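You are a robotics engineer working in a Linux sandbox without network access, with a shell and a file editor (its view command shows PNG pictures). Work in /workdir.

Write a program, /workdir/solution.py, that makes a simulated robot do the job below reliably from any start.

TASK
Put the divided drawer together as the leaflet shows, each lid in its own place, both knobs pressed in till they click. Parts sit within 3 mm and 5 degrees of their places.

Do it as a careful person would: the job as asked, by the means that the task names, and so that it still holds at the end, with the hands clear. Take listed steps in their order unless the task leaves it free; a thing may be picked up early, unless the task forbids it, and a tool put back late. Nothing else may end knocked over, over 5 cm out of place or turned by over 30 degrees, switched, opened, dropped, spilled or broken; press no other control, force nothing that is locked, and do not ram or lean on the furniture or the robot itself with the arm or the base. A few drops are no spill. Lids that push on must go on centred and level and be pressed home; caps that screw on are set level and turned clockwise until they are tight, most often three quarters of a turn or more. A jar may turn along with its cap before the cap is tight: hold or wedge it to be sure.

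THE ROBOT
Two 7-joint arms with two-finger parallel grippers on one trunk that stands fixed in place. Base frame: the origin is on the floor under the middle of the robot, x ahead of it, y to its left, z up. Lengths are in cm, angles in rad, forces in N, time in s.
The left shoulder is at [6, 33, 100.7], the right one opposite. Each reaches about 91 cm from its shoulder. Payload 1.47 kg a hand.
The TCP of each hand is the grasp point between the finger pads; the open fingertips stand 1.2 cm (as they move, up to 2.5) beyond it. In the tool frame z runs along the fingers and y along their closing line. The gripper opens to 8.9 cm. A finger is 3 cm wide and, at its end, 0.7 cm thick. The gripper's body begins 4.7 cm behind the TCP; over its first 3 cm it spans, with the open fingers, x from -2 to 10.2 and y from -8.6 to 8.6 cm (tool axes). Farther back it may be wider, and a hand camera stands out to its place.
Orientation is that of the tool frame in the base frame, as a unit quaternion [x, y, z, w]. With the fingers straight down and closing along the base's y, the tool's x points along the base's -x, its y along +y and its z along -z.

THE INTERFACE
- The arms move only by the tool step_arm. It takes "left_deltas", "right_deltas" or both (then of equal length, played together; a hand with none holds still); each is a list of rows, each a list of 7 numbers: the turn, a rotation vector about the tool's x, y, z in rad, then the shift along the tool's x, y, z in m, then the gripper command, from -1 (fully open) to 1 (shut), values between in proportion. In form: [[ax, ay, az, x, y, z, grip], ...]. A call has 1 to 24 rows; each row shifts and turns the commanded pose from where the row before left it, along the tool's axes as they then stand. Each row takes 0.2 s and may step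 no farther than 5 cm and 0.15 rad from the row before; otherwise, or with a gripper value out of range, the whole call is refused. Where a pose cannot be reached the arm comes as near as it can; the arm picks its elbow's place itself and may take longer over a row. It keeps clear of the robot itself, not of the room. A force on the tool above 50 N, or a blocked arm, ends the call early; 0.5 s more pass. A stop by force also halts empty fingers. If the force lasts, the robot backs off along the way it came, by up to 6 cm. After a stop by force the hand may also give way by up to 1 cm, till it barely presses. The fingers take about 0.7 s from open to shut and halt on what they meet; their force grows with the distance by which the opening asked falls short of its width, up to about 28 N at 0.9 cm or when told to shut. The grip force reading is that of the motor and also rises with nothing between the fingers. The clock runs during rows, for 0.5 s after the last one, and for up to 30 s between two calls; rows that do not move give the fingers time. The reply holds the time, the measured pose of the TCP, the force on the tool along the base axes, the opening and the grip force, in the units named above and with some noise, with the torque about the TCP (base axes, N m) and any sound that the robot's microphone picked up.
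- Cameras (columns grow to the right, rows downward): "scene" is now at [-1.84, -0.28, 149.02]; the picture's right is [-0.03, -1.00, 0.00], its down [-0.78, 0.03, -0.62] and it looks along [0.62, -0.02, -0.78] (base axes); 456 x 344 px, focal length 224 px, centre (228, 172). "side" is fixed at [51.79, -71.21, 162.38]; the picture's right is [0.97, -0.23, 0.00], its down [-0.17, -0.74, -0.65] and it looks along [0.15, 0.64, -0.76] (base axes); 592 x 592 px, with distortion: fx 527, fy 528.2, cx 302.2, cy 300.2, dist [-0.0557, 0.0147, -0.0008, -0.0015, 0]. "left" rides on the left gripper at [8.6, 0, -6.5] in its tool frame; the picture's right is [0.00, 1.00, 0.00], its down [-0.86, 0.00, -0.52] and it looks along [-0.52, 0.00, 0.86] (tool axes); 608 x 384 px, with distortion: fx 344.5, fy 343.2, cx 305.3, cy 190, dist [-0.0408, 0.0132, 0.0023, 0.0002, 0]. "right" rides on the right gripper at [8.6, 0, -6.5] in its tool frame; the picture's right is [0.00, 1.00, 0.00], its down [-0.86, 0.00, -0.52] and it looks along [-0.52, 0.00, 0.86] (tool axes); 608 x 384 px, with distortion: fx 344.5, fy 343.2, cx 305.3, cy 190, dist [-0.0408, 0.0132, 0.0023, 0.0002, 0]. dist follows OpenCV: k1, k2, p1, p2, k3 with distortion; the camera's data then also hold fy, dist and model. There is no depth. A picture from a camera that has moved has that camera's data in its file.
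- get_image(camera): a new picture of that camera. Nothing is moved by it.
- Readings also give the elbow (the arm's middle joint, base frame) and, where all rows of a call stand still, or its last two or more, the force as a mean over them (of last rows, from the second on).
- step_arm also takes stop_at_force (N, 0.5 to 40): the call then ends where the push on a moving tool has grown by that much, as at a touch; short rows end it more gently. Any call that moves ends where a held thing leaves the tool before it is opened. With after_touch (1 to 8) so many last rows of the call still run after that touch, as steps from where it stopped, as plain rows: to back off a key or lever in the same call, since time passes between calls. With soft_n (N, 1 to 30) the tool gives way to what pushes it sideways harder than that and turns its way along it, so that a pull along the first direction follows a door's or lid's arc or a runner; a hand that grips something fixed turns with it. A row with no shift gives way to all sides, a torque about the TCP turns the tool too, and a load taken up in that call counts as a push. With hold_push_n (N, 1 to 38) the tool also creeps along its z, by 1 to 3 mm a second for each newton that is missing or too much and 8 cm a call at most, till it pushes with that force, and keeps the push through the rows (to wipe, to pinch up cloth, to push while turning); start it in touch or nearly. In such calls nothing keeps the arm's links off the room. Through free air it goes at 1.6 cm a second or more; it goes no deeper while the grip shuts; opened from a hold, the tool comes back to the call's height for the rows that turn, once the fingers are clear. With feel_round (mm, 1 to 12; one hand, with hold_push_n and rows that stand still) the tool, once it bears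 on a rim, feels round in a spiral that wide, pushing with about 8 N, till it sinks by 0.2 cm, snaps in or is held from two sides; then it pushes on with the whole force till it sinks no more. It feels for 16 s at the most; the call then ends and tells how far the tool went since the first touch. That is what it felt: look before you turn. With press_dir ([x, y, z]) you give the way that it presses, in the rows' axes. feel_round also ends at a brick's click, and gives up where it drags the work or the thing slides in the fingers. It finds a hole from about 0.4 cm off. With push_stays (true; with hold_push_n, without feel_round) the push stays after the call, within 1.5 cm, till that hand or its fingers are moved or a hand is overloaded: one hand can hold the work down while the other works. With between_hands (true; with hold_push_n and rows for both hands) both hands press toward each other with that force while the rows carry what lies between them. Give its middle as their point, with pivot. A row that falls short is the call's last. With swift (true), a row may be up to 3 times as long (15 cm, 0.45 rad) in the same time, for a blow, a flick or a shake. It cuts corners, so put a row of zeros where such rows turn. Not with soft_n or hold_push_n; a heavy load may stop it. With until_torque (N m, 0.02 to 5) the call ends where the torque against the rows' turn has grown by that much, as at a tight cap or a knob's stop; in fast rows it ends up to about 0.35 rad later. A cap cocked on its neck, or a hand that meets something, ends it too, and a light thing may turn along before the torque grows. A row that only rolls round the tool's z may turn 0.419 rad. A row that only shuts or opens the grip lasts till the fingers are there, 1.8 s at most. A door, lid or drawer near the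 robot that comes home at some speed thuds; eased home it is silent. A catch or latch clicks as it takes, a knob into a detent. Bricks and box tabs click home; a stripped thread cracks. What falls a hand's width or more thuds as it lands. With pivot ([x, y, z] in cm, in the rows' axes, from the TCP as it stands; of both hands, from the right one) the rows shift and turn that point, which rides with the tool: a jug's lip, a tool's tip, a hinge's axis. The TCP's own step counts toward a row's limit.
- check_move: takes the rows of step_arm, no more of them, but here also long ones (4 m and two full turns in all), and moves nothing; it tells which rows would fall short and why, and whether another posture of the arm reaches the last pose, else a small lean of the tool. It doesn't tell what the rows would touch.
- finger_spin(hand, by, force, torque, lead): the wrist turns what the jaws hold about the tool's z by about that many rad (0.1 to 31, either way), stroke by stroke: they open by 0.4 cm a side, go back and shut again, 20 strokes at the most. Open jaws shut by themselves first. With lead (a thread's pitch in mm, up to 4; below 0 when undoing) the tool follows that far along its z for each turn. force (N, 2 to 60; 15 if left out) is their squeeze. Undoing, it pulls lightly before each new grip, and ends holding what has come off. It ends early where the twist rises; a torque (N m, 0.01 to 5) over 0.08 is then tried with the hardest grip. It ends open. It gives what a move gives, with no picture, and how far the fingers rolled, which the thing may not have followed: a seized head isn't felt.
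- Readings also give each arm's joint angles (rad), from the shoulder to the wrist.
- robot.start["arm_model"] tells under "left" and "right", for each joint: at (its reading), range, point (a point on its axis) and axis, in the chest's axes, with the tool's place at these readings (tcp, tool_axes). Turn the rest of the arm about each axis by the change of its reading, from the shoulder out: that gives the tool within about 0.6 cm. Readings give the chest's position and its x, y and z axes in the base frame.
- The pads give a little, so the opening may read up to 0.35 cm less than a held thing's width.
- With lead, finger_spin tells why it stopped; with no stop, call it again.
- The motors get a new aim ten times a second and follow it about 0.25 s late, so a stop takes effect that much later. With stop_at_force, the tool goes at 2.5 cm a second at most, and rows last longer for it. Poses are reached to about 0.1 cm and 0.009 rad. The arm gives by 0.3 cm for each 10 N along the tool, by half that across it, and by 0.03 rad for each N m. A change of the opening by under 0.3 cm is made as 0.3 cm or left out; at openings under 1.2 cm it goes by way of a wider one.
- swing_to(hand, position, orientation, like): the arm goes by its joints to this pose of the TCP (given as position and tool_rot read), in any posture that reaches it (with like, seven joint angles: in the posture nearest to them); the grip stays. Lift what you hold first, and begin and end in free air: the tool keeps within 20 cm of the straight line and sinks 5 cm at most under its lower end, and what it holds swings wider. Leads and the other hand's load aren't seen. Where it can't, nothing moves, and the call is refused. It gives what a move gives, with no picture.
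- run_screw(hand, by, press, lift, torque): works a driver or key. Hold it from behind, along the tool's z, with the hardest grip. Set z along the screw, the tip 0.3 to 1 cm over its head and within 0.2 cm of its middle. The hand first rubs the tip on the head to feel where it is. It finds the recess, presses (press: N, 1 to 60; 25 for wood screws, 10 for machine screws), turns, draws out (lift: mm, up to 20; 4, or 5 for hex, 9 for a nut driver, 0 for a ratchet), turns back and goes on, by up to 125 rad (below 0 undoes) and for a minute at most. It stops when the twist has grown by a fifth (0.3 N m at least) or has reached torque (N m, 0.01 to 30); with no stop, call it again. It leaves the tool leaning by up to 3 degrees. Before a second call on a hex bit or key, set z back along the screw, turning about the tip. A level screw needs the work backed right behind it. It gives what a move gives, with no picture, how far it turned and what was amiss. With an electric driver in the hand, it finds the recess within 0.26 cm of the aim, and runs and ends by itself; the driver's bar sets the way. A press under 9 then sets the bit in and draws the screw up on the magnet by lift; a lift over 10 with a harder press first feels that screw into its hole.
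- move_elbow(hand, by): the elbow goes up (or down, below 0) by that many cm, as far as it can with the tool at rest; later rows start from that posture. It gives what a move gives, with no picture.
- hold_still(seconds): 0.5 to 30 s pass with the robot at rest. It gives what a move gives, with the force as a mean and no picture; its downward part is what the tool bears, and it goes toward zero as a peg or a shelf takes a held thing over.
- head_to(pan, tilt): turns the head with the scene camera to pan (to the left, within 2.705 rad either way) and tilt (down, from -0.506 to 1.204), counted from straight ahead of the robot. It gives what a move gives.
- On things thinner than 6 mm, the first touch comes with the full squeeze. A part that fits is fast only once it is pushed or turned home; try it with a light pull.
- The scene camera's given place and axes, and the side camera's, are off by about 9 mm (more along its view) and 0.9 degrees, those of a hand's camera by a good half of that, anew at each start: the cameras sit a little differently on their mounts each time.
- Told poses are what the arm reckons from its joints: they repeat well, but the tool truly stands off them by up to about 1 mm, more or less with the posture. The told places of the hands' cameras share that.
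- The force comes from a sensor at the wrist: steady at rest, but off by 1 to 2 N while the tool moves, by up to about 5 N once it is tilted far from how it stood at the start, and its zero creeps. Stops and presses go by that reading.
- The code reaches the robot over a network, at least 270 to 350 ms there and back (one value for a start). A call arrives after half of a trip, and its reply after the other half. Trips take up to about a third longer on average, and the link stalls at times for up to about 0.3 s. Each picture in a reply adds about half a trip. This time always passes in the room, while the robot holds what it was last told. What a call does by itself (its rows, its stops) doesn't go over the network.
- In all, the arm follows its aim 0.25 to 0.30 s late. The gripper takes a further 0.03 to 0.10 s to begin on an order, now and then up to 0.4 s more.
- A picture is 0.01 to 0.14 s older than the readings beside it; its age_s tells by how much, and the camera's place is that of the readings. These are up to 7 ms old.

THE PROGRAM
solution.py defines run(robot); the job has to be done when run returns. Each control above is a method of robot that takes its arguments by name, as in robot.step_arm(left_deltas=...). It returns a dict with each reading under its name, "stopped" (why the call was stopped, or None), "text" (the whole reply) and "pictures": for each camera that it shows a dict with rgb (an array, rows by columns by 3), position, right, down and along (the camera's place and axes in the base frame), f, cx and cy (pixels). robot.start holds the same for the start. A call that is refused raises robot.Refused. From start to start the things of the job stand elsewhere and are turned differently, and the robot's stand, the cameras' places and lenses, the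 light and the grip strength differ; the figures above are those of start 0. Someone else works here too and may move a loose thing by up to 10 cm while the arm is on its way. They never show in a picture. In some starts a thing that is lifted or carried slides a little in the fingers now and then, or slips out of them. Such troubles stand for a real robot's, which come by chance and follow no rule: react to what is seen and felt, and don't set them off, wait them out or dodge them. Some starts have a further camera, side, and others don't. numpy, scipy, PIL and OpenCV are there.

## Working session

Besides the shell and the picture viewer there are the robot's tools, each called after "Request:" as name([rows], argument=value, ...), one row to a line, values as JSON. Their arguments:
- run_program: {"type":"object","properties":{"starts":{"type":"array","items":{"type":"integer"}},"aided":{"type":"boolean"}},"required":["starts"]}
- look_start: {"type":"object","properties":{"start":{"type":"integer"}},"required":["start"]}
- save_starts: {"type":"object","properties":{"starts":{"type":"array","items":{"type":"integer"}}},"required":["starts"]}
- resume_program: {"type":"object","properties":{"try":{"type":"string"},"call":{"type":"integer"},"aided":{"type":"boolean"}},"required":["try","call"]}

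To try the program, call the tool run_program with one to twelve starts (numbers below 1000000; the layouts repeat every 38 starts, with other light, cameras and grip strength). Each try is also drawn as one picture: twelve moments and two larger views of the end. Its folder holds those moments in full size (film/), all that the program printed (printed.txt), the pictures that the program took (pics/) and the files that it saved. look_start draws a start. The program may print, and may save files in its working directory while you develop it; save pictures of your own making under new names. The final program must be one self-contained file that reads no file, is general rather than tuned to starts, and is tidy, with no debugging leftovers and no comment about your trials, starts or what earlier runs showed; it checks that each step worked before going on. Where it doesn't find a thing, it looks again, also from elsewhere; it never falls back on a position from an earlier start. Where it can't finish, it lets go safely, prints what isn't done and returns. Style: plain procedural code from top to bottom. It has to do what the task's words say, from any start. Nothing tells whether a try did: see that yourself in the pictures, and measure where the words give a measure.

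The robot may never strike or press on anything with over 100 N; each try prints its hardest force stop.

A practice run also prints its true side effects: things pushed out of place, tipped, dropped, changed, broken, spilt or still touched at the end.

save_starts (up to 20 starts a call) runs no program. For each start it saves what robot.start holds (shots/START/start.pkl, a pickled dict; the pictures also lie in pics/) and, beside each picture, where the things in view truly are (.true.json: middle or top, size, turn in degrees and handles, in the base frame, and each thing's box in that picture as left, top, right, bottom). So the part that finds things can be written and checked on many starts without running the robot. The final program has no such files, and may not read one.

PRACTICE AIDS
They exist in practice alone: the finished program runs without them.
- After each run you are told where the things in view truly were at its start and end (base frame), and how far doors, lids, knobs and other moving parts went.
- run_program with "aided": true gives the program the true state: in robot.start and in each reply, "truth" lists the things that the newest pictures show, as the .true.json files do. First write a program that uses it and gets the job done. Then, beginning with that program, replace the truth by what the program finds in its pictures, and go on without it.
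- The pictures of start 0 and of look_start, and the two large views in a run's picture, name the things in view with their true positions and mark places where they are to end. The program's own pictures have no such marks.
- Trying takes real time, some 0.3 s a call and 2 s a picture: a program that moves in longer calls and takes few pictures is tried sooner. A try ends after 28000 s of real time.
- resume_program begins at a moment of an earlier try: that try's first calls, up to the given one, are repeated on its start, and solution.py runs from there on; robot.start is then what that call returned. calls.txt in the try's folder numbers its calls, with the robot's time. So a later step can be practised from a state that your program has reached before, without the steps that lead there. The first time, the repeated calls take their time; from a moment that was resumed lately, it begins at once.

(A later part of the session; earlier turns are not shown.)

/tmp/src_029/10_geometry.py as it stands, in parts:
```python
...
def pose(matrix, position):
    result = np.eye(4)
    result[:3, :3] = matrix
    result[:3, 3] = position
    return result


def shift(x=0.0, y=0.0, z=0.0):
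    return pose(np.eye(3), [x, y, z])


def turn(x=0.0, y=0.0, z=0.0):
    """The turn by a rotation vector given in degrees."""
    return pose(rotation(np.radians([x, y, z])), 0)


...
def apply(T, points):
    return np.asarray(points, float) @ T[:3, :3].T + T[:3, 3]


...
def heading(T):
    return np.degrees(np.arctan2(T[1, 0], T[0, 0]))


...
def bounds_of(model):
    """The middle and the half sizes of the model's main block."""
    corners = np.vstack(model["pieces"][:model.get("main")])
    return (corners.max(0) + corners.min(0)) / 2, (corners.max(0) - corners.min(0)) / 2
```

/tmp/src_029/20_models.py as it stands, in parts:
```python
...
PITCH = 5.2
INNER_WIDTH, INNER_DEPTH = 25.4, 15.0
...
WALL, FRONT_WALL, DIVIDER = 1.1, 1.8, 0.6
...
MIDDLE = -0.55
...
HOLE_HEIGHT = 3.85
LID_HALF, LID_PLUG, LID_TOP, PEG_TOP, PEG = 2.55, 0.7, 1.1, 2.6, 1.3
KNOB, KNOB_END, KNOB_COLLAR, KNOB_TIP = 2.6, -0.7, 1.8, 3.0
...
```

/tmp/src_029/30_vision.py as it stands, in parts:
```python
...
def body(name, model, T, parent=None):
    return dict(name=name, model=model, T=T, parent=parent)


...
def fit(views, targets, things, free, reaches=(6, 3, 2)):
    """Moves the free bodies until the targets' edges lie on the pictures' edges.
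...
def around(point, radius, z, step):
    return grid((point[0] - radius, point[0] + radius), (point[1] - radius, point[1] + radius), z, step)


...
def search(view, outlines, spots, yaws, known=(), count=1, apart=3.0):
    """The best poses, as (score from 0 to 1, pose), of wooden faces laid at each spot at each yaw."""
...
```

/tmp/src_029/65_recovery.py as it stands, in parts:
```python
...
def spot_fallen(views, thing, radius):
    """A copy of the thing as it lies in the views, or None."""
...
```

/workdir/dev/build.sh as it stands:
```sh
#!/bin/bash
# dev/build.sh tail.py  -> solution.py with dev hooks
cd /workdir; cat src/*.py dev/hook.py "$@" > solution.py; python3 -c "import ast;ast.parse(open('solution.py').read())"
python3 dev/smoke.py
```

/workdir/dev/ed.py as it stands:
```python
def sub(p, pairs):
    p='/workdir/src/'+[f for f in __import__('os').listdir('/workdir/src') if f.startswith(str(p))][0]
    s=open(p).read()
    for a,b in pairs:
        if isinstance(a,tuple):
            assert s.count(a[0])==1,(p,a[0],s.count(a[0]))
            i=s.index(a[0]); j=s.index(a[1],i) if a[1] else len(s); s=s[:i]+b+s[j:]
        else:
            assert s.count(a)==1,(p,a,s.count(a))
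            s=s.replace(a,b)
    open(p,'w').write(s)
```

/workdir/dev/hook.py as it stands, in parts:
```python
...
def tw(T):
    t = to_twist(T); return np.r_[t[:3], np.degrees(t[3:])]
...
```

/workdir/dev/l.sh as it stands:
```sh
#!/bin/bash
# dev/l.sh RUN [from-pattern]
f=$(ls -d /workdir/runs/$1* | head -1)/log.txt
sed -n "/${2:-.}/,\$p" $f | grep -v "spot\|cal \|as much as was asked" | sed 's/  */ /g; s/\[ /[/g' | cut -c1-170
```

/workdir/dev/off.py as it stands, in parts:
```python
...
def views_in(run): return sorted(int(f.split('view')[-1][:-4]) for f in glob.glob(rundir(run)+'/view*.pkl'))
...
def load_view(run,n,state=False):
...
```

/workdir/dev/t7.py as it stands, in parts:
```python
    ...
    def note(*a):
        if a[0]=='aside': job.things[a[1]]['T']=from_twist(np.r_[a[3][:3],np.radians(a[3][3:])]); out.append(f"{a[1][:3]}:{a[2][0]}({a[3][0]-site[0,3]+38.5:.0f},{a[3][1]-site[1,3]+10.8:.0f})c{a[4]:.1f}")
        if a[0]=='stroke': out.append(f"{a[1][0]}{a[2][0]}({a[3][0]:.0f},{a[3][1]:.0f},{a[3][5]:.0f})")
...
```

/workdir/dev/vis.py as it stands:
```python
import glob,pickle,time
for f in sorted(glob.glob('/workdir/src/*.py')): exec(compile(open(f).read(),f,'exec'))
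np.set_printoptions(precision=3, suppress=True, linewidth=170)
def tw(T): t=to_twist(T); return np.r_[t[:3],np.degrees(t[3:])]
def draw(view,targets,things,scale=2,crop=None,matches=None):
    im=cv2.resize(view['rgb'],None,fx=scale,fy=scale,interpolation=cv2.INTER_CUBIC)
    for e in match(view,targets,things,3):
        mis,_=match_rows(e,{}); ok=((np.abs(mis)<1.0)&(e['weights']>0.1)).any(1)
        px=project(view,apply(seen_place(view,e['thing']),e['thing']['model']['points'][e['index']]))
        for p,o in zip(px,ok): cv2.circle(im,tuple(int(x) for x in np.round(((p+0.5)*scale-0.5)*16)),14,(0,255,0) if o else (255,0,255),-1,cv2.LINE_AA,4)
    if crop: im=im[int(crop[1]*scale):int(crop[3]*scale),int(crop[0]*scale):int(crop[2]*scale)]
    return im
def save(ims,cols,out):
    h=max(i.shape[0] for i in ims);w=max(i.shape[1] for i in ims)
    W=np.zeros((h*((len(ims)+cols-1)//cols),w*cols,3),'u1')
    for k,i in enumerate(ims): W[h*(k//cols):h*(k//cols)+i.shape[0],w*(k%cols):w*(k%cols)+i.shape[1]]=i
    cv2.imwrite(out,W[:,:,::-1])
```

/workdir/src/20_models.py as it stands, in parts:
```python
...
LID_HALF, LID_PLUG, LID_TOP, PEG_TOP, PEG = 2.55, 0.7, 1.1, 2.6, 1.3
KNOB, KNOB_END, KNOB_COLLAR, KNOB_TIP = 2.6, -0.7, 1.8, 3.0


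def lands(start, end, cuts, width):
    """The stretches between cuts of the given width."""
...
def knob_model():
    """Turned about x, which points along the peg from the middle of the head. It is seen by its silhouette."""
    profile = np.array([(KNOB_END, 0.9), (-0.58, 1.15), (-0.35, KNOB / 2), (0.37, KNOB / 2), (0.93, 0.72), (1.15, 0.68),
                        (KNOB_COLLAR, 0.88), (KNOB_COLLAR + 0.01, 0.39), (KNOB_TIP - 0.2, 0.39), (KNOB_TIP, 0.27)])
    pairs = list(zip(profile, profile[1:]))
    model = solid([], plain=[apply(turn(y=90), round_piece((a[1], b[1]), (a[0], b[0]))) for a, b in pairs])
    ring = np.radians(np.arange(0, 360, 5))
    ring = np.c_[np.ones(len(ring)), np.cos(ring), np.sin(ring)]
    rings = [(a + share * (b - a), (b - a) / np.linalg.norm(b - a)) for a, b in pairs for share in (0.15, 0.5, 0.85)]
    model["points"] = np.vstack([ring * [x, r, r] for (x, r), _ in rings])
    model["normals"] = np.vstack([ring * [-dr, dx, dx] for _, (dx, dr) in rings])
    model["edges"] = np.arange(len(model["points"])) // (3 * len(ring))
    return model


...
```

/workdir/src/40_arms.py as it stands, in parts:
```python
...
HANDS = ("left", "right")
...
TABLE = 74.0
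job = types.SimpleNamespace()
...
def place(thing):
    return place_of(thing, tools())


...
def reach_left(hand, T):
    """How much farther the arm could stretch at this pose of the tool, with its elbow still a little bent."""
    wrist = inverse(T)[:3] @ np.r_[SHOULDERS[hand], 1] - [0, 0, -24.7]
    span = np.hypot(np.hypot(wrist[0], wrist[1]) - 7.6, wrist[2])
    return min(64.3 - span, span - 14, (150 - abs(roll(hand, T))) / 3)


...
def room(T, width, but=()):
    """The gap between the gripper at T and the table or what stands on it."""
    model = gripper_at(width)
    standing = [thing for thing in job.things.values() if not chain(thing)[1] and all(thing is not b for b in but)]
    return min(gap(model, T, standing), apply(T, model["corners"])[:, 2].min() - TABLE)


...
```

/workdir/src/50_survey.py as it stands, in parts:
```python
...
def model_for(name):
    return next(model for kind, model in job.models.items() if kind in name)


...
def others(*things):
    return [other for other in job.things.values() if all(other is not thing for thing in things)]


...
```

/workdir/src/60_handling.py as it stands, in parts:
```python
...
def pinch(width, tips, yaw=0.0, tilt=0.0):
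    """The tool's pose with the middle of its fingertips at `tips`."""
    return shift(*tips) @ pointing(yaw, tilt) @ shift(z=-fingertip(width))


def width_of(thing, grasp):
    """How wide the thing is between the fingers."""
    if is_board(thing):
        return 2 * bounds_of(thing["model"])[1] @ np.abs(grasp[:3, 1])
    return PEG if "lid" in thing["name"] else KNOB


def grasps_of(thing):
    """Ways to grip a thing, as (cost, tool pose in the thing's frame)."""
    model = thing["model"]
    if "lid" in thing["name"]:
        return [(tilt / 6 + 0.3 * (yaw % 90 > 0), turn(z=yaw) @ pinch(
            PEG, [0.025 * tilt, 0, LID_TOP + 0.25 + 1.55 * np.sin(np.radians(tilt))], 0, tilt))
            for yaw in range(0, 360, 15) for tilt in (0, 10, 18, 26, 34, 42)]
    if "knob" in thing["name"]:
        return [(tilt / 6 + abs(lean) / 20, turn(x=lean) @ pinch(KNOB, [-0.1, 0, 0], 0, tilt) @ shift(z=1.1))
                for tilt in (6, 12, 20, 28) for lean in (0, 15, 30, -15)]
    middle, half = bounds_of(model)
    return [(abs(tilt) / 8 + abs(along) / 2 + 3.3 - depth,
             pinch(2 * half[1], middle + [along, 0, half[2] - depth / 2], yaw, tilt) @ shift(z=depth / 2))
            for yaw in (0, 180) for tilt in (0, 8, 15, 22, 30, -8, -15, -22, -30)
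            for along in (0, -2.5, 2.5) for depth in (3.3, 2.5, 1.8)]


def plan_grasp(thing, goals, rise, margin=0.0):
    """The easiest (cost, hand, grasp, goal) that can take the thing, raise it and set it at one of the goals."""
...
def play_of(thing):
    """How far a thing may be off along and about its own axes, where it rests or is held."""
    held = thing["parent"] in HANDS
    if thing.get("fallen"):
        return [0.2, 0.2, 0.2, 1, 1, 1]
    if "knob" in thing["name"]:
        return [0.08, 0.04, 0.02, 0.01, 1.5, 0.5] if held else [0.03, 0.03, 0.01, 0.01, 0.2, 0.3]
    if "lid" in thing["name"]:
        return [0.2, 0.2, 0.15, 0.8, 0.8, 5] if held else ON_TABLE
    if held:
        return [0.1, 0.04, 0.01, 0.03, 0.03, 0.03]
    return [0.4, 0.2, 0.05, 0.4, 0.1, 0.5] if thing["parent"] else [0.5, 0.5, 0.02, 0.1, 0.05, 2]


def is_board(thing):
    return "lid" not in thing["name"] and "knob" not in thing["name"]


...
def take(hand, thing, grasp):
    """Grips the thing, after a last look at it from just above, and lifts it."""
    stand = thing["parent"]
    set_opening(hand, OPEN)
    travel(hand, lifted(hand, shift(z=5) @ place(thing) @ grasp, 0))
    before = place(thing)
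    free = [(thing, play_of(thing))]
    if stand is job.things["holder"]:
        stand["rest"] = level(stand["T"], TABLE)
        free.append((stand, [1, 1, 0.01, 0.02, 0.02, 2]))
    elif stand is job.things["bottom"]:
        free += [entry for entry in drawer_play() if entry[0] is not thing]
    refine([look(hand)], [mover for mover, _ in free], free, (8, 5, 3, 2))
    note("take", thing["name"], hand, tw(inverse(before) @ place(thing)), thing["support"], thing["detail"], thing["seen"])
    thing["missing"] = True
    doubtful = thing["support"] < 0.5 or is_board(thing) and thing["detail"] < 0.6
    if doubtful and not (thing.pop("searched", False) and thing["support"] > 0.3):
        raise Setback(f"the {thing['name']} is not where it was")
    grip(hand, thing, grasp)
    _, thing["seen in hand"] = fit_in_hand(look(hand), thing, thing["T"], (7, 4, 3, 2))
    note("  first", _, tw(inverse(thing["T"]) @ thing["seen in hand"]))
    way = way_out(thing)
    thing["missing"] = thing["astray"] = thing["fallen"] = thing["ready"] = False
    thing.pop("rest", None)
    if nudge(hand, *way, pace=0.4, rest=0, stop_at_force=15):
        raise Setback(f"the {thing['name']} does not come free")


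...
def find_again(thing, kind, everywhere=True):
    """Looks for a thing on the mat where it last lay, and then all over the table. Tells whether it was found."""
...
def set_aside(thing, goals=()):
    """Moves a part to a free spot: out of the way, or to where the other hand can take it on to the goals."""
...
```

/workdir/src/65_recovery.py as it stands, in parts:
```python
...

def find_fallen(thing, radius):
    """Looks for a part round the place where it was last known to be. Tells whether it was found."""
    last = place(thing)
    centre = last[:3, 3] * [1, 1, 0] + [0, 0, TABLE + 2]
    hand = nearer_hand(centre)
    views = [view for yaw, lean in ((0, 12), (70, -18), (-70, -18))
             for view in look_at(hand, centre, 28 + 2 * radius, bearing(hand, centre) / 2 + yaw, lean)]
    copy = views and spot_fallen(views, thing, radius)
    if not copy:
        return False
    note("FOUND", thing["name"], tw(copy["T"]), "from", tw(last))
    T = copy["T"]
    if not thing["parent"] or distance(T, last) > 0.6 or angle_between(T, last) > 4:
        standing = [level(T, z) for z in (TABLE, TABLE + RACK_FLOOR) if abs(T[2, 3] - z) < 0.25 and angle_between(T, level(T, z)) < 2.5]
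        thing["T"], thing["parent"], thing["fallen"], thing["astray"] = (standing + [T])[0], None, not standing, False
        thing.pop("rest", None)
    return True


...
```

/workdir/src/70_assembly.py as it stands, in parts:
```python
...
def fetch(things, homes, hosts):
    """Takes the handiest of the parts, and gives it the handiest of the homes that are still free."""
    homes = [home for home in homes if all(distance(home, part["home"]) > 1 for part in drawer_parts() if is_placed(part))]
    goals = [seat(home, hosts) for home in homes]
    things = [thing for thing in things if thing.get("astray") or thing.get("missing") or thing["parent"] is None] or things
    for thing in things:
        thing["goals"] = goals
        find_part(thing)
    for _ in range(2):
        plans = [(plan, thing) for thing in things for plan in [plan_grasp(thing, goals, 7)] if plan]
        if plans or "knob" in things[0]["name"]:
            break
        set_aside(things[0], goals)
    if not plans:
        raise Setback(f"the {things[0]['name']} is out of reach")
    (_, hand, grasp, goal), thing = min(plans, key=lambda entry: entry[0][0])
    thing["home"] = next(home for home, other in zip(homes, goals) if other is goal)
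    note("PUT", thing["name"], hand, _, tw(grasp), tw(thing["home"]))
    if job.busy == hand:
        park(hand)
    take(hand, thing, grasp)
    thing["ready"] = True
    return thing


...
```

```bash
cd /workdir && cat > /tmp/e6.py <<'EOF'
exec(open('/workdir/dev/ed.py').read())
sub(20,[('''KNOB, KNOB_END, KNOB_COLLAR, KNOB_TIP = 2.6, -0.7, 1.8, 3.0
''','''KNOB, KNOB_END, KNOB_COLLAR, KNOB_TIP = 2.6, -0.7, 1.8, 3.0
KNOB_PROFILE = np.array([(KNOB_END, 0.9), (-0.58, 1.15), (-0.35, KNOB / 2), (0.37, KNOB / 2), (0.93, 0.72), (1.15, 0.68),
                         (KNOB_COLLAR, 0.88), (KNOB_COLLAR + 0.01, 0.39), (KNOB_TIP - 0.2, 0.39), (KNOB_TIP, 0.27)])
'''),
('''    profile = np.array([(KNOB_END, 0.9), (-0.58, 1.15), (-0.35, KNOB / 2), (0.37, KNOB / 2), (0.93, 0.72), (1.15, 0.68),
                        (KNOB_COLLAR, 0.88), (KNOB_COLLAR + 0.01, 0.39), (KNOB_TIP - 0.2, 0.39), (KNOB_TIP, 0.27)])
    pairs = list(zip(profile, profile[1:]))
''','''    pairs = list(zip(KNOB_PROFILE, KNOB_PROFILE[1:]))
''')])
sub(60,[('''        return [(tilt / 6 + abs(lean) / 20, turn(x=lean) @ pinch(KNOB, [-0.1, 0, 0], 0, tilt) @ shift(z=1.1))
                for tilt in (6, 12, 20, 28) for lean in (0, 15, 30, -15)]
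''','''        return [(tilt / 6 + abs(lean) / 20 + yaw / 30 + 6 * (1.1 - depth),
                 turn(x=lean) @ turn(y=-tilt) @ pinch(KNOB, [-0.1, 0, 0], yaw) @ shift(z=depth))
                for tilt in (6, 12, 20, 28) for lean in (0, 15, 30, -15, -30) for yaw in (0, 180) for depth in (1.1, 0.7, 0.4)]
'''),
('''        return [0.08, 0.04, 0.02, 0.01, 1.5, 0.5] if held else [0.03, 0.03, 0.01, 0.01, 0.2, 0.3]
''','''        resting = [0.03, 0.03, 0.01, 0.01, 0.2, 0.3] if thing["parent"] else [0.3, 0.3, 0.03, 0.01, 1, 5]
        return [0.08, 0.04, 0.02, 0.01, 1.5, 0.5] if held else resting
'''),
('''    if "knob" in thing["name"]:
        return [apply(turn(y=-3, z=heading(T)), [-2, 0, 0])]
''','''    if "knob" in thing["name"] and T[2, 3] > TABLE + 2:
        return [apply(turn(y=-3, z=heading(T)), [-2, 0, 0])]
''')])
sub(65,[('''def find_fallen(thing, radius):''','''def spot_knob(views, knob, radius):
    """A copy of the knob as it lies on its side in the views, level or tipped onto its collar, or None."""
    halves = [np.c_[KNOB_PROFILE * [1, side], np.full(len(KNOB_PROFILE), 1.2)] for side in (1, -1)]
    outline = np.vstack([halves[0][::-1], halves[1]])
    steps = np.diff(outline, axis=0)
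    outline = (np.vstack([outline[:-1] + share * steps for share in (0.25, 0.75)]),
               np.tile(steps / np.linalg.norm(steps, axis=1, keepdims=True), (2, 1)), [[0, 0, 1.2], [1.4, 0, 1.0]])
    spots, rest, copies = around(place(knob)[:3, 3], 3 * radius, TABLE, 0.2), others(knob), []
    for view in views:
        for _, T in search(view, [outline], spots, np.arange(0, 360, 12), rest, 3, 1.0):
            for lie in (shift(z=KNOB / 2), shift(z=1.35) @ turn(y=16)):
                copy = body(knob["name"], knob["model"], T @ lie)
                fit(views, [copy], [copy] + rest, [(copy, [0.3, 0.3, 0.03, 0.01, 2, 10])], (5, 3, 2))
                note("  knob?", _, copy["support"], copy["seen"], tw(copy["T"]))
                copies += [copy] * bool(copy["support"] > 0.5 and copy["seen"] > 30)
    return max(copies, key=lambda copy: copy["support"], default=None)


def find_fallen(thing, radius):'''),
('''    copy = views and spot_fallen(views, thing, radius)
''','''    is_knob = "knob" in thing["name"]
    copy = views and (spot_knob if is_knob else spot_fallen)(views, thing, radius)
'''),
('''        thing["T"], thing["parent"], thing["fallen"], thing["astray"] = (standing + [T])[0], None, not standing, False
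''','''        thing["T"], thing["parent"] = (standing + [T])[0], None
        thing["fallen"], thing["astray"] = not (standing or is_knob), False
'''),
('''    if "knob" in thing["name"]:
        return thing["parent"] is job.things["holder"] and find_again(thing["parent"], "holder")
''','''    if thing["parent"] is job.things["holder"]:
        find_again(thing["parent"], "holder")
''')])
sub(70,[('''        if plans or "knob" in things[0]["name"]:
            break
''','''        if plans or "knob" in things[0]["name"] and things[0]["parent"]:
            break
''')])
EOF
python3 /tmp/e6.py
sed -e 's/^    DROPS.update.*/    DROPS.update({n: int(rnd.integers(5, 24)) for n in KNOBS})/' dev/r8.py > dev/r10.py; grep -n "DROPS.update" dev/r10.py; dev/build.sh dev/r10.py; python3 - <<'EOF'
exec(open('/workdir/dev/off.py').read())
g=grasps_of(body('left knob',model_for('left knob'),np.eye(4)))
print(len(g)); print(tw(g[0][1]), tw(turn(x=0)@pinch(KNOB,[-0.1,0,0],0,6)@shift(z=1.1)))
# smoke: look for a knob where none lies
run='029_start305'; vs=[n for n in views_in(run) if n>690][:2]; print(vs)
views=[load_view(run,n,True) for n in vs]; job.reading['time_s']=5
k=job.things['right knob']; t0=time.time(); print(spot_knob(views,k,4) is not None, time.time()-t0)
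EOF
```

```text
8:    DROPS.update({n: int(rnd.integers(5, 24)) for n in KNOBS})
UNDEFINED k in top
smoke ok
120
[ -0.244   0.      1.367 179.753  -0.      9.42 ] [ -0.245   0.      1.378 179.753  -0.      9.42 ]
[695, 713]
[0]   knob? 0.526 0.11 291 [ 37.073 -13.295  75.302  -1.973   2.176  71.555]
[0]   knob? 0.526 0.333 129 [ 37.205 -13.369  75.39  -12.232  13.647  83.61 ]
[0]   knob? 0.525 0.294 201 [37.163 -0.716 75.302 -3.135  3.506 75.999]
[0]   knob? 0.525 0.272 191 [ 37.027  -0.71   75.249 -13.404  14.724  82.579]
[0]   knob? 0.515 0.254 130 [ 36.942 -12.63   75.281  -0.587   0.815  67.442]
[0]   knob? 0.515 0.084 309 [ 37.035 -12.291  75.37  -10.874  12.525  61.862]
[0]   knob? 0.54 0.454 97 [ 41.076 -13.041  75.303   0.021  -0.566  -6.392]
[0]   knob? 0.54 0.552 116 [ 40.994 -13.235  75.286   1.274  13.738   9.127]
[0]   knob? 0.483 0.194 196 [36.847 -1.957 75.309 -1.632  1.558 85.414]
[0]   knob? 0.483 0.27 189 [ 37.059  -2.21   75.322 -16.528  12.371  82.86 ]
[0]   knob? 0.48 0.388 67 [ 36.916 -24.846  75.288   2.468   3.345 -70.864]
[0]   knob? 0.48 0.204 93 [ 36.894 -25.246  75.282  10.104  15.872 -78.73 ]
True 3.139033079147339
```

Request:
run_program(starts=[305,327,332,308,202,330])

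```text
start 305: the program ran to its end; ended at 2606 s after 1123 calls; force stops 0; side effects: drawer knob2 on the floor; picture: runs/030_start305/film.png
truly, at the start (base frame, cm): drawer bottom middle [55.5, 7.3, 74.5], turned -68.0 degrees; left drawer side middle [57.7, 28.5, 78.1], turned -90.0 degrees; right drawer side middle [60.7, -16.5, 78.1], turned -90.0 degrees; drawer back middle [57.0, 42.0, 77.6], turned 0.0 degrees; oak drawer front middle [57.0, 47.0, 78.1], turned 0.0 degrees; long divider middle [57.0, 37.5, 76.6], turned 0.0 degrees; long divider middle [57.0, 33.0, 76.6], turned 0.0 degrees; short divider middle [60.0, -21.0, 76.6], turned 0.0 degrees; short divider middle [60.0, -25.5, 76.6], turned 0.0 degrees; short divider middle [60.0, -30.0, 76.6], turned 0.0 degrees; short divider middle [60.0, -34.5, 76.6], turned 0.0 degrees; walnut lid middle [74.0, -42.7, 75.3], turned -168.0 degrees; maple lid middle [44.4, -36.1, 75.3], turned -10.0 degrees; cherry lid middle [53.2, -41.2, 75.3], turned 24.0 degrees; walnut knob middle [43.1, -7.9, 76.9], turned -90.0 degrees; walnut knob middle [43.1, -13.1, 76.9], turned -90.0 degrees
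truly, at the end (base frame, cm): drawer bottom middle [54.3, 10.2, 74.5], turned -91.0 degrees; left drawer side middle [54.7, 23.4, 77.5], turned -91.0 degrees; right drawer side middle [54.4, -3.1, 77.5], turned -91.0 degrees; drawer back middle [61.9, 10.1, 78.0], turned -91.0 degrees; oak drawer front middle [45.3, 10.2, 77.5], turned -91.0 degrees; long divider middle [56.4, 10.1, 77.0], turned 89.0 degrees; long divider middle [51.2, 10.2, 77.0], turned -91.0 degrees; short divider middle [53.9, 18.0, 77.0], turned 179.0 degrees; short divider middle [53.9, 12.8, 77.0], turned -1.0 degrees; short divider middle [53.8, 7.5, 77.0], turned -1.0 degrees; short divider middle [53.7, 2.3, 77.0], turned -1.0 degrees; walnut lid middle [53.9, 15.4, 79.6], turned -91.0 degrees; maple lid middle [53.8, 10.2, 79.6], turned 89.0 degrees; cherry lid middle [53.8, 5.0, 79.6], turned -1.0 degrees; walnut knob middle [43.7, 15.5, 77.8], turned -91.0 degrees; walnut knob middle [41.3, 20.4, 1.0], turned 109.0 degrees
Not finished: the right knob was not found. Not in place: right knob.

start 327: the program ran to its end; ended at 1959 s after 844 calls; force stops 0; side effects: drawer knob1 on the floor; picture: runs/030_start327/film.png
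truly, at the start (base frame, cm): drawer bottom middle [63.8, 7.9, 74.5], turned 19.0 degrees; left drawer side middle [62.7, 23.5, 78.1], turned -90.0 degrees; right drawer side middle [65.7, -21.5, 78.1], turned -90.0 degrees; drawer back middle [62.0, 37.0, 77.6], turned 0.0 degrees; oak drawer front middle [62.0, 42.0, 78.1], turned 0.0 degrees; long divider middle [62.0, 32.5, 76.6], turned 0.0 degrees; long divider middle [62.0, 28.0, 76.6], turned 0.0 degrees; short divider middle [65.0, -26.0, 76.6], turned 0.0 degrees; short divider middle [65.0, -30.5, 76.6], turned 0.0 degrees; short divider middle [65.0, -35.0, 76.6], turned 0.0 degrees; short divider middle [65.0, -39.5, 76.6], turned 0.0 degrees; walnut lid middle [65.9, -48.7, 75.3], turned -142.0 degrees; maple lid middle [44.8, -30.6, 75.3], turned -83.0 degrees; cherry lid middle [51.5, -47.6, 75.3], turned 161.0 degrees; walnut knob middle [48.1, -12.9, 76.9], turned -90.0 degrees; walnut knob middle [48.1, -18.1, 76.9], turned -90.0 degrees
truly, at the end (base frame, cm): drawer bottom middle [58.9, 5.6, 74.5], turned 90.0 degrees; left drawer side middle [59.0, 18.9, 77.5], turned -90.0 degrees; right drawer side middle [59.0, -7.6, 77.5], turned -90.0 degrees; drawer back middle [66.3, 5.6, 78.0], turned -90.0 degrees; oak drawer front middle [49.9, 5.7, 77.5], turned -90.0 degrees; long divider middle [60.9, 5.7, 77.0], turned -90.0 degrees; long divider middle [55.7, 5.7, 77.0], turned -90.0 degrees; short divider middle [58.3, 13.5, 77.0], turned 0.0 degrees; short divider middle [58.3, 8.3, 77.0], turned 0.0 degrees; short divider middle [58.3, 3.1, 77.0], turned 0.0 degrees; short divider middle [58.3, -2.1, 77.0], turned 0.0 degrees; walnut lid middle [58.3, 10.9, 79.6], turned -90.0 degrees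; maple lid middle [58.3, 5.6, 79.6], turned -90.0 degrees; cherry lid middle [58.3, 0.5, 79.6], turned 180.0 degrees; walnut knob middle [34.4, 0.3, 1.0], turned 133.0 degrees; walnut knob middle [48.1, -18.1, 76.9], turned -90.0 degrees
Not finished: the left knob was not found. Not in place: left knob, right knob.

start 332: the program ran to its end; ended at 1732 s after 847 calls; force stops 0; side effects: none; picture: runs/030_start332/film.png
truly, at the start (base frame, cm): drawer bottom middle [56.9, -2.9, 74.5], turned 166.0 degrees; left drawer side middle [62.7, 23.5, 78.1], turned -90.0 degrees; right drawer side middle [65.7, -21.5, 78.1], turned -90.0 degrees; drawer back middle [62.0, 37.0, 77.6], turned 0.0 degrees; oak drawer front middle [62.0, 42.0, 78.1], turned 0.0 degrees; long divider middle [62.0, 32.5, 76.6], turned 0.0 degrees; long divider middle [62.0, 28.0, 76.6], turned 0.0 degrees; short divider middle [65.0, -26.0, 76.6], turned 0.0 degrees; short divider middle [65.0, -30.5, 76.6], turned 0.0 degrees; short divider middle [65.0, -35.0, 76.6], turned 0.0 degrees; short divider middle [65.0, -39.5, 76.6], turned 0.0 degrees; walnut lid middle [48.4, -27.0, 75.3], turned -124.0 degrees; maple lid middle [48.4, -37.5, 75.3], turned -160.0 degrees; cherry lid middle [46.8, -50.4, 75.3], turned -103.0 degrees; walnut knob middle [48.1, -12.9, 76.9], turned -90.0 degrees; walnut knob middle [48.1, -18.1, 76.9], turned -90.0 degrees
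truly, at the end (base frame, cm): drawer bottom middle [59.3, 5.5, 74.5], turned 89.0 degrees; left drawer side middle [59.8, 18.8, 77.5], turned -91.0 degrees; right drawer side middle [59.4, -7.7, 77.5], turned -91.0 degrees; drawer back middle [67.0, 5.4, 78.0], turned -91.0 degrees; oak drawer front middle [50.4, 5.7, 77.5], turned -91.0 degrees; long divider middle [61.6, 5.5, 77.0], turned -91.0 degrees; long divider middle [56.4, 5.6, 77.0], turned -91.0 degrees; short divider middle [59.1, 13.3, 77.0], turned -1.0 degrees; short divider middle [59.0, 8.1, 77.0], turned -1.0 degrees; short divider middle [58.9, 2.9, 77.0], turned -1.0 degrees; short divider middle [58.8, -2.3, 77.0], turned -1.0 degrees; walnut lid middle [59.1, 10.7, 79.6], turned -92.0 degrees; maple lid middle [59.0, 5.6, 79.6], turned 179.0 degrees; cherry lid middle [58.9, 0.3, 79.6], turned -92.0 degrees; walnut knob middle [48.6, 0.5, 77.8], turned -91.0 degrees; walnut knob middle [48.8, 10.9, 77.8], turned -91.0 degrees
The drawer is put together.

start 308: the program ran to its end; ended at 1937 s after 825 calls; force stops 0; side effects: drawer knob1 on the floor; picture: runs/030_start308/film.png
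truly, at the start (base frame, cm): drawer bottom middle [67.1, 12.2, 74.5], turned 173.0 degrees; left drawer side middle [67.7, 28.5, 78.1], turned -90.0 degrees; right drawer side middle [70.7, -16.5, 78.1], turned -90.0 degrees; drawer back middle [67.0, 42.0, 77.6], turned 0.0 degrees; oak drawer front middle [67.0, 47.0, 78.1], turned 0.0 degrees; long divider middle [67.0, 37.5, 76.6], turned 0.0 degrees; long divider middle [67.0, 33.0, 76.6], turned 0.0 degrees; short divider middle [70.0, -21.0, 76.6], turned 0.0 degrees; short divider middle [70.0, -25.5, 76.6], turned 0.0 degrees; short divider middle [70.0, -30.0, 76.6], turned 0.0 degrees; short divider middle [70.0, -34.5, 76.6], turned 0.0 degrees; walnut lid middle [74.9, -43.3, 75.3], turned 6.0 degrees; maple lid middle [55.7, -23.8, 75.3], turned -139.0 degrees; cherry lid middle [64.0, -10.2, 75.3], turned 28.0 degrees; walnut knob middle [53.1, -7.9, 76.9], turned -90.0 degrees; walnut knob middle [53.1, -13.1, 76.9], turned -90.0 degrees
truly, at the end (base frame, cm): drawer bottom middle [63.9, 10.6, 74.5], turned 90.0 degrees; left drawer side middle [64.1, 23.8, 77.5], turned -90.0 degrees; right drawer side middle [64.0, -2.7, 77.5], turned -90.0 degrees; drawer back middle [71.4, 10.6, 78.0], turned -90.0 degrees; oak drawer front middle [54.9, 10.6, 77.5], turned -90.0 degrees; long divider middle [65.9, 10.6, 77.0], turned -90.0 degrees; long divider middle [60.7, 10.6, 77.0], turned -90.0 degrees; short divider middle [63.4, 18.4, 77.0], turned 0.0 degrees; short divider middle [63.3, 13.2, 77.0], turned 0.0 degrees; short divider middle [63.3, 8.0, 77.0], turned 0.0 degrees; short divider middle [63.3, 2.8, 77.0], turned 0.0 degrees; walnut lid middle [63.4, 15.8, 79.6], turned 0.0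 degrees; maple lid middle [63.4, 10.6, 79.6], turned 180.0 degrees; cherry lid middle [63.3, 5.4, 79.6], turned 0.0 degrees; walnut knob middle [26.9, 8.0, 1.0], turned -72.0 degrees; walnut knob middle [53.1, -13.1, 76.9], turned -90.0 degrees
Not finished: the left knob was not found. Not in place: left knob, right knob.

start 202: the program ran to its end; ended at 1774 s after 746 calls; force stops 0; side effects: none; picture: runs/030_start202/film.png
truly, at the start (base frame, cm): drawer bottom middle [54.3, 15.6, 74.5], turned 6.0 degrees; left drawer side middle [47.7, 28.5, 78.1], turned -90.0 degrees; right drawer side middle [50.7, -16.5, 78.1], turned -90.0 degrees; drawer back middle [47.0, 42.0, 77.6], turned 0.0 degrees; oak drawer front middle [47.0, 47.0, 78.1], turned 0.0 degrees; long divider middle [47.0, 37.5, 76.6], turned 0.0 degrees; long divider middle [47.0, 33.0, 76.6], turned 0.0 degrees; short divider middle [50.0, -21.0, 76.6], turned 0.0 degrees; short divider middle [50.0, -25.5, 76.6], turned 0.0 degrees; short divider middle [50.0, -30.0, 76.6], turned 0.0 degrees; short divider middle [50.0, -34.5, 76.6], turned 0.0 degrees; walnut lid middle [35.5, -25.6, 75.3], turned 115.0 degrees; maple lid middle [35.7, -39.1, 75.3], turned 173.0 degrees; cherry lid middle [45.9, -47.2, 75.3], turned 149.0 degrees; walnut knob middle [33.1, -7.9, 76.9], turned -90.0 degrees; walnut knob middle [33.1, -13.1, 76.9], turned -90.0 degrees
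truly, at the end (base frame, cm): drawer bottom middle [43.8, 10.0, 74.5], turned -90.0 degrees; left drawer side middle [44.0, 23.3, 77.5], turned -90.0 degrees; right drawer side middle [43.9, -3.2, 77.5], turned -90.0 degrees; drawer back middle [51.3, 10.1, 78.0], turned -90.0 degrees; oak drawer front middle [34.8, 10.0, 77.5], turned -90.0 degrees; long divider middle [45.8, 10.1, 77.0], turned -90.0 degrees; long divider middle [40.6, 10.0, 77.0], turned -90.0 degrees; short divider middle [43.2, 17.9, 77.0], turned 1.0 degrees; short divider middle [43.2, 12.6, 77.0], turned 1.0 degrees; short divider middle [43.2, 7.5, 77.0], turned 1.0 degrees; short divider middle [43.1, 2.3, 77.0], turned 1.0 degrees; walnut lid middle [43.2, 15.2, 79.6], turned 180.0 degrees; maple lid middle [43.2, 10.1, 79.6], turned -90.0 degrees; cherry lid middle [43.2, 4.9, 79.6], turned -90.0 degrees; walnut knob middle [31.8, 5.6, 75.0], turned -68.0 degrees; walnut knob middle [33.1, -13.1, 76.9], turned -90.0 degrees
Not finished: there is no spot to set the left knob down. Not in place: left knob, right knob.

start 330: the program ran to its end; ended at 1696 s after 716 calls; force stops 0; side effects: none; picture: runs/030_start330/film.png
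truly, at the start (base frame, cm): drawer bottom middle [66.6, 15.7, 74.5], turned -170.0 degrees; left drawer side middle [62.7, 38.5, 78.1], turned -90.0 degrees; right drawer side middle [65.7, -6.5, 78.1], turned -90.0 degrees; drawer back middle [62.0, 52.0, 77.6], turned 0.0 degrees; oak drawer front middle [62.0, 57.0, 78.1], turned 0.0 degrees; long divider middle [62.0, 47.5, 76.6], turned 0.0 degrees; long divider middle [62.0, 43.0, 76.6], turned 0.0 degrees; short divider middle [65.0, -11.0, 76.6], turned 0.0 degrees; short divider middle [65.0, -15.5, 76.6], turned 0.0 degrees; short divider middle [65.0, -20.0, 76.6], turned 0.0 degrees; short divider middle [65.0, -24.5, 76.6], turned 0.0 degrees; walnut lid middle [57.1, -34.2, 75.3], turned -44.0 degrees; maple lid middle [47.4, -30.3, 75.3], turned -57.0 degrees; cherry lid middle [49.3, -12.7, 75.3], turned -154.0 degrees; walnut knob middle [48.1, 2.1, 76.9], turned -90.0 degrees; walnut knob middle [48.1, -3.1, 76.9], turned -90.0 degrees
truly, at the end (base frame, cm): drawer bottom middle [58.8, 20.9, 74.5], turned 90.0 degrees; left drawer side middle [59.0, 34.1, 77.5], turned -90.0 degrees; right drawer side middle [59.0, 7.7, 77.5], turned -90.0 degrees; drawer back middle [66.3, 20.9, 78.0], turned -90.0 degrees; oak drawer front middle [49.9, 20.9, 77.5], turned -90.0 degrees; long divider middle [60.9, 20.9, 77.0], turned -90.0 degrees; long divider middle [55.7, 20.9, 77.0], turned -90.0 degrees; short divider middle [58.2, 28.7, 77.0], turned 0.0 degrees; short divider middle [58.2, 23.5, 77.0], turned 0.0 degrees; short divider middle [58.2, 18.3, 77.0], turned 0.0 degrees; short divider middle [58.2, 13.1, 77.0], turned 0.0 degrees; walnut lid middle [58.2, 26.1, 79.6], turned 0.0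 degrees; maple lid middle [58.2, 20.9, 79.6], turned 0.0 degrees; cherry lid middle [58.2, 15.7, 79.6], turned -90.0 degrees; walnut knob middle [47.1, 4.4, 75.0], turned 7.0 degrees; walnut knob middle [48.1, -3.1, 76.9], turned -90.0 degrees
Not finished: there is no spot to set the left knob down. Not in place: left knob, right knob.
```

```bash
cd /workdir; for s in 305 327 332 308 202 330; do echo == $s; dev/l.sh 030_start$s 'CHECKPOINT s12' | grep -E "DROPP|FOUND|SETBACK|STAND|DRAW|aside|PUT |take|thud|first|sight" | cut -c1-140 | awk '!s[substr($0,7,40)]++' | head -22; done; dev/l.sh 030_start332 'DROPPED' | grep 'knob?' | sort -k4 -n -r | head -8
```

```text
== 305
[825] PUT left knob right 1.405 [-0.244 0. 1.367 179.753 -0. 9.42 ] [-11.65 -5.2 3.85 0. 0. 0. ]
[831] take left knob right [-0.043 0.16 0.004 -0.063 -0.042 -0.251] 0.648 0.557 54
[837] first 0.167 [-0.213 0.019 0.001 -0. 2.283 -0.001]
[840] sight 0.852 [0.2 0.036 0.086 -0.082 -0.243 -0.284] held [-0.131 0.01 0.039 0.005 0.65 -0.839] 0.539
[842] DROPPED left knob [40.3 4.95 77.847 -0.029 -0.109 -0.266]
[843] SETBACK the right arm was stopped: the held thing left the tool
[854] FOUND left knob [41.088 4.685 75.28 -0.003 12.186 4.355] from [40.3 4.95 77.857 -0.029 -0.109 -0.266]
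[856] PUT left knob left 2.362 [-0.386 0. 1.334 179.014 -0. 18.815] [-11.65 5.2 3.85 0. 0. 0. ]
[862] take left knob left [0. 0. 0. 0. 0. 0.] 0.0 0.0 0
[862] SETBACK the left knob is not where it was
[872] FOUND left knob [41.111 4.683 75.315 -2.845 18.715 5.629] from [41.088 4.685 75.28 -0.003 12.186 4.355]
[874] PUT left knob left 6.106 [-0.705 0. 1.644 177.265 -0. 31.257] [-11.65 5.2 3.85 0. 0. 0. ]
[890] FOUND left knob [41.096 4.68 75.311 0.67 16.666 4.773] from [41.111 4.683 75.315 -2.845 18.715 5.629]
[892] PUT left knob left 4.753 [-0.469 0. 1.726 179.014 -0. 18.815] [-11.65 5.2 3.85 0. 0. 0. ]
[908] FOUND left knob [41.106 4.677 75.319 0.677 16.773 4.821] from [41.096 4.68 75.311 0.67 16.666 4.773]
[927] FOUND left knob [41.104 4.69 75.336 0.657 17.593 4.695] from [41.106 4.677 75.319 0.677 16.773 4.821]
[929] PUT left knob left 6.109 [-0.705 0. 1.644 177.265 -0. 31.257] [-11.65 5.2 3.85 0. 0. 0. ]
[935] take left knob left [0.034 -0.094 0. -0. 0.27 1.238] 0.952 0.952 21
[941] first 0.018 [-0.128 -0.029 0.003 0. -0.015 -0.001]
[944] sight 0.897 [0.168 0.026 0.048 -0.097 -0.228 0.008] held [-0.09 -0.023 0.041 -0.005 -8.613 -0.143] 0.762
[975] PUT right knob right 1.411 [-0.244 0. 1.367 179.753 -0. 9.42 ] [-11.65 -5.2 3.85 0. 0. 0. ]
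[981] take right knob right [-0.083 -0.054 0.008 -0.008 -0.067 -0.273] 0.702 0.621 57
== 327
[693] SETBACK the drawer does not slide back
[705] PUT left knob right 1.342 [-0.244 0. 1.367 179.753 -0. 9.42 ] [-11.65 -5.2 3.85 0. 0. 0. ]
[711] take left knob right [-0.112 0.158 0.02 -0.071 -0.067 -0.348] 0.59 0.48 61
[717] first 0.333 [-0.054 0.017 0.008 0. -0.009 0.088]
[720] sight 0.856 [-0.149 0.242 0.025 0.126 0.014 0.124] held [-0.072 0.019 0.023 -0.001 -0.51 0.247] 0.753
[722] SOUND heard: thud, thud, thud
[722] DROPPED left knob [45.025 0.737 80.914 0.027 0.094 0.038]
[723] SETBACK the right arm was stopped: the held thing left the tool
[739] SETBACK the left knob was not found
== 332
[677] SETBACK the drawer does not slide back
[689] PUT left knob right 1.343 [-0.244 0. 1.367 179.753 -0. 9.42 ] [-11.65 -5.2 3.85 0. 0. 0. ]
[695] take left knob right [0.002 0.112 0.002 -0.079 -0.044 -0.667] 0.6 0.538 55
[701] first 0.194 [-0.137 -0.012 0.005 0. 1.271 -0.115]
[704] sight 0.861 [0.091 -0.033 0.094 -0.08 -0.053 0.013] held [-0.102 0.007 0.037 -0.007 -0.74 1.223] 0.512
[706] DROPPED left knob [45.076 0.145 77.852 -0.3 0.007 0.198]
[707] SETBACK the right arm was stopped: the held thing left the tool
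[718] FOUND left knob [45.711 -0.564 75.264 -1.438 13.464 6.766] from [45.076 0.155 77.862 -0.3 0.007 0.198]
[720] PUT left knob right 2.36 [-0.386 0. 1.334 179.014 -0. 18.815] [-11.65 -5.2 3.85 0. 0. 0. ]
[726] take left knob right [-0.144 -0.456 0.002 -0.001 0.296 -3.169] 0.909 0.909 44
[732] first 0.0 [-0.004 -0.001 0. 0. 0.005 0.001]
[735] sight 0.886 [0.094 0.011 0.025 -0.038 -0.131 -0.179] held [0.03 0.003 0.051 -0.003 -4.936 2.374] 0.686
[764] PUT right knob right 1.406 [-0.244 0. 1.367 179.753 -0. 9.42 ] [-11.65 5.2 3.85 0. 0. 0. ]
[770] take right knob right [-0.102 -0.054 0.007 -0.016 -0.033 -0.159] 0.627 0.543 59
[776] first 0.241 [-0.13 -0.014 0.006 -0. 0.688 -0.037]
[778] DROPPED right knob [45.033 -18.14 81.567 -0.026 -5.918 0.113]
[789] FOUND right knob [46.093 -18.579 75.429 0.551 14.716 3.925] from [45.046 -18.14 81.567 -0.026 -6.032 0.113]
[793] PUT right knob right 1.404 [-0.244 0. 1.367 179.753 -0. 9.42 ] [-11.65 5.2 3.85 0. 0. 0. ]
[799] take right knob right [-0.041 0.032 0.022 0. 0.965 1.484] 0.978 0.75 45
[805] first 0.096 [0.18 0.019 -0.003 0. 1.33 -0.069]
[808] sight 0.859 [0.023 -0.009 0.118 -0.106 -0.204 -0.027] held [0.014 -0.015 0.012 -0.002 -4.539 -0.573] 0.667
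== 308
[683] PUT left knob right 1.348 [-0.244 0. 1.367 179.753 -0. 9.42 ] [-11.65 -5.2 3.85 0. 0. 0. ]
[689] take left knob right [0.001 0.139 0.007 -0.086 -0.046 -0.695] 0.678 0.626 59
[695] first 0.369 [-0.061 0.015 0.024 0.002 -3.445 -0.073]
[698] sight 0.898 [0.201 -0.136 0.036 -0.115 -0.264 -0.21 ] held [-0.028 0.048 0.037 -0.001 -3.155 1.352] 0.683
[700] SOUND heard: thud, thud
[700] DROPPED left knob [50.227 5.377 78.908 -0.268 0.235 -0.603]
[701] SETBACK the right arm was stopped: the held thing left the tool
[718] SETBACK the left knob was not found
== 202
[666] PUT left knob right 1.488 [-0.244 0. 1.367 179.753 -0. 9.42 ] [-11.65 -5.2 3.85 0. 0. 0. ]
[672] take left knob right [-0.063 0.177 -0.011 -0.043 -0.035 0.059] 0.727 0.76 55
[678] first 0.316 [-0.056 0.043 -0.005 -0. 1.879 0.11 ]
[681] sight 0.843 [-0.048 0.142 0.056 -0.028 -0.241 0.176] held [0.003 0.043 0.007 -0.001 -2.579 0.017] 0.709
[685] DROPPED left knob [30.481 4.846 77.931 -0.326 0.006 -0.328]
[694] SETBACK the left knob misses its hole
[704] FOUND left knob [30.928 5.091 75.296 -3.7 18.295 25.099] from [29.291 5.056 77.921 -0.326 0.006 -0.328]
== 330
[649] PUT left knob left 1.346 [-0.244 0. 1.367 179.753 -0. 9.42 ] [-11.65 5.2 3.85 0. 0. 0. ]
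[655] take left knob left [0.02 0.114 -0.03 -0.048 -0.005 -0.016] 0.69 0.627 58
[661] first 0.348 [-0.034 -0.039 0.008 0. -0.328 0.075]
[663] DROPPED left knob [45.004 2.091 84.036 -0.001 -6.14 0.23 ]
[664] SETBACK the left arm was stopped: the held thing left the tool
[674] FOUND left knob [46.635 5.293 75.314 8.373 16.983 -67.798] from [45.004 2.101 84.036 -0.001 -6.14 0.23 ]
[718] knob? 0.778 0.946 335 [45.711 -0.564 75.264 -1.438 13.464 6.766]
[718] knob? 0.747 0.946 335 [45.711 -0.564 75.264 -1.438 13.464 6.766]
[718] knob? 0.821 0.935 340 [45.71 -0.557 75.255 0.01 13.873 6.51 ]
[718] knob? 0.821 0.929 322 [45.735 -0.557 75.314 0.932 18.524 6.644]
[718] knob? 0.778 0.915 306 [45.737 -0.559 75.307 -2.561 18.35 7.416]
[718] knob? 0.747 0.915 306 [45.737 -0.559 75.307 -2.561 18.35 7.416]
[789] knob? 0.794 0.891 322 [46.093 -18.579 75.429 0.551 14.716 3.925]
[789] knob? 0.794 0.885 313 [46.081 -18.58 75.353 0.012 8.235 4.385]
```

```bash
cd /workdir && cat > /tmp/e7.py <<'EOF'
exec(open('/workdir/dev/ed.py').read())
sub(60,[('''        return [(tilt / 6 + abs(lean) / 20 + yaw / 30 + 6 * (1.1 - depth),
                 turn(x=lean) @ turn(y=-tilt) @ pinch(KNOB, [-0.1, 0, 0], yaw) @ shift(z=depth))
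                for tilt in (6, 12, 20, 28) for lean in (0, 15, 30, -15, -30) for yaw in (0, 180) for depth in (1.1, 0.7, 0.4)]
''','''        holds = [(yaw / 30, pinch(KNOB, [-0.1, 0, 0], yaw)) for yaw in (0, 180)]
        holds += [(9, pinch(KNOB_TIP - KNOB_END, bounds_of(model)[0] + [0, 0, 0.4], yaw)) for yaw in (90, -90)]
        return [(cost + tilt / 6 + abs(lean) / 20 + 6 * (1.1 - depth), turn(x=lean) @ turn(y=-tilt) @ hold @ shift(z=depth))
                for cost, hold in holds for tilt in (6, 12, 20, 28) for lean in (0, 15, 30, -15, -30) for depth in (1.1, 0.6)]
'''),
('''    if is_board(thing):
        return 2 * bounds_of(thing["model"])[1] @ np.abs(grasp[:3, 1])
    return PEG if "lid" in thing["name"] else KNOB
''','''    if is_board(thing):
        return 2 * bounds_of(thing["model"])[1] @ np.abs(grasp[:3, 1])
    return PEG if "lid" in thing["name"] else KNOB if abs(grasp[0, 1]) < 0.5 else KNOB_TIP - KNOB_END
'''),
('''    if is_board(thing):
        across = axes''','''    if is_board(thing) or "knob" in thing["name"] and abs(axes[1, 0]) > 0.5:
        across = axes'''),
('''    if doubtful and not (thing.pop("searched", False) and thing["support"] > 0.3):
''','''    if doubtful and not (thing.pop("searched", False) and (thing["support"] > 0.3 or thing["seen"] < 15)):
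''')])
EOF
python3 /tmp/e7.py; cat > dev/t18.py <<'EOF'
exec(open('/workdir/dev/off.py').read())
for run,n,t in (('030_start202',704,[30.928,5.091,75.296,-3.7,18.295,25.099]),('030_start330',674,[46.635,5.293,75.314,8.373,16.983,-67.798])):
    load_view(run,[m for m in views_in(run) if m<=n][-1],True); job.reading['time_s']=5
    k=job.things['left knob']; k['T']=pose(Rotation.from_rotvec(np.radians(t[3:])).as_matrix(),t[:3]); k['parent']=None
    b=job.things['bottom']; print('holder',tw(job.things['holder']['T'])[:2],'leaflet',tw(job.things['leaflet']['T']),'front',tw(place(job.things['front']))[:2])
    face = MIDDLE - INNER_DEPTH / 2 - FRONT_WALL
    goals=[b['T']@shift(face - KNOB_COLLAR, y, HOLE_HEIGHT) for y in (PITCH,-PITCH)]
    t0=time.time(); p=plan_grasp(k,goals,7); print(p and (p[0],p[1],tw(p[2])),time.time()-t0)
    ok=[(round(c,1),round(room(k['T']@g,width_of(k,g)+1.6,[k]),2),round(max(reach_left(h,k['T']@g) for h in HANDS))) for c,g in grasps_of(k) if room(k['T']@g,width_of(k,g)+1.6,[k])>0.1]
    print(sorted(ok)[:12],len(ok))
    take=set_down=lambda *a:None
    try: set_aside(k,goals)
    except Setback as e: print(e)
    print(time.time()-t0)
EOF
python3 dev/t18.py
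```

```text
holder [ 34.034 -10.389] leaflet [70.942  3.374 74.     0.     0.     2.113] front [34.713 10.006]
None 0.5231499671936035
[] 0
there is no spot to set the left knob down
157.20836639404297
holder [48.991 -0.473] leaflet [ 86.529  10.552  74.      0.      0.    -11.562] front [49.749 20.927]
None 0.4628942012786865
[(18.2, np.float64(0.32), 8), (18.2, np.float64(0.32), 24)] 2
there is no spot to set the left knob down
150.7009153366089
```

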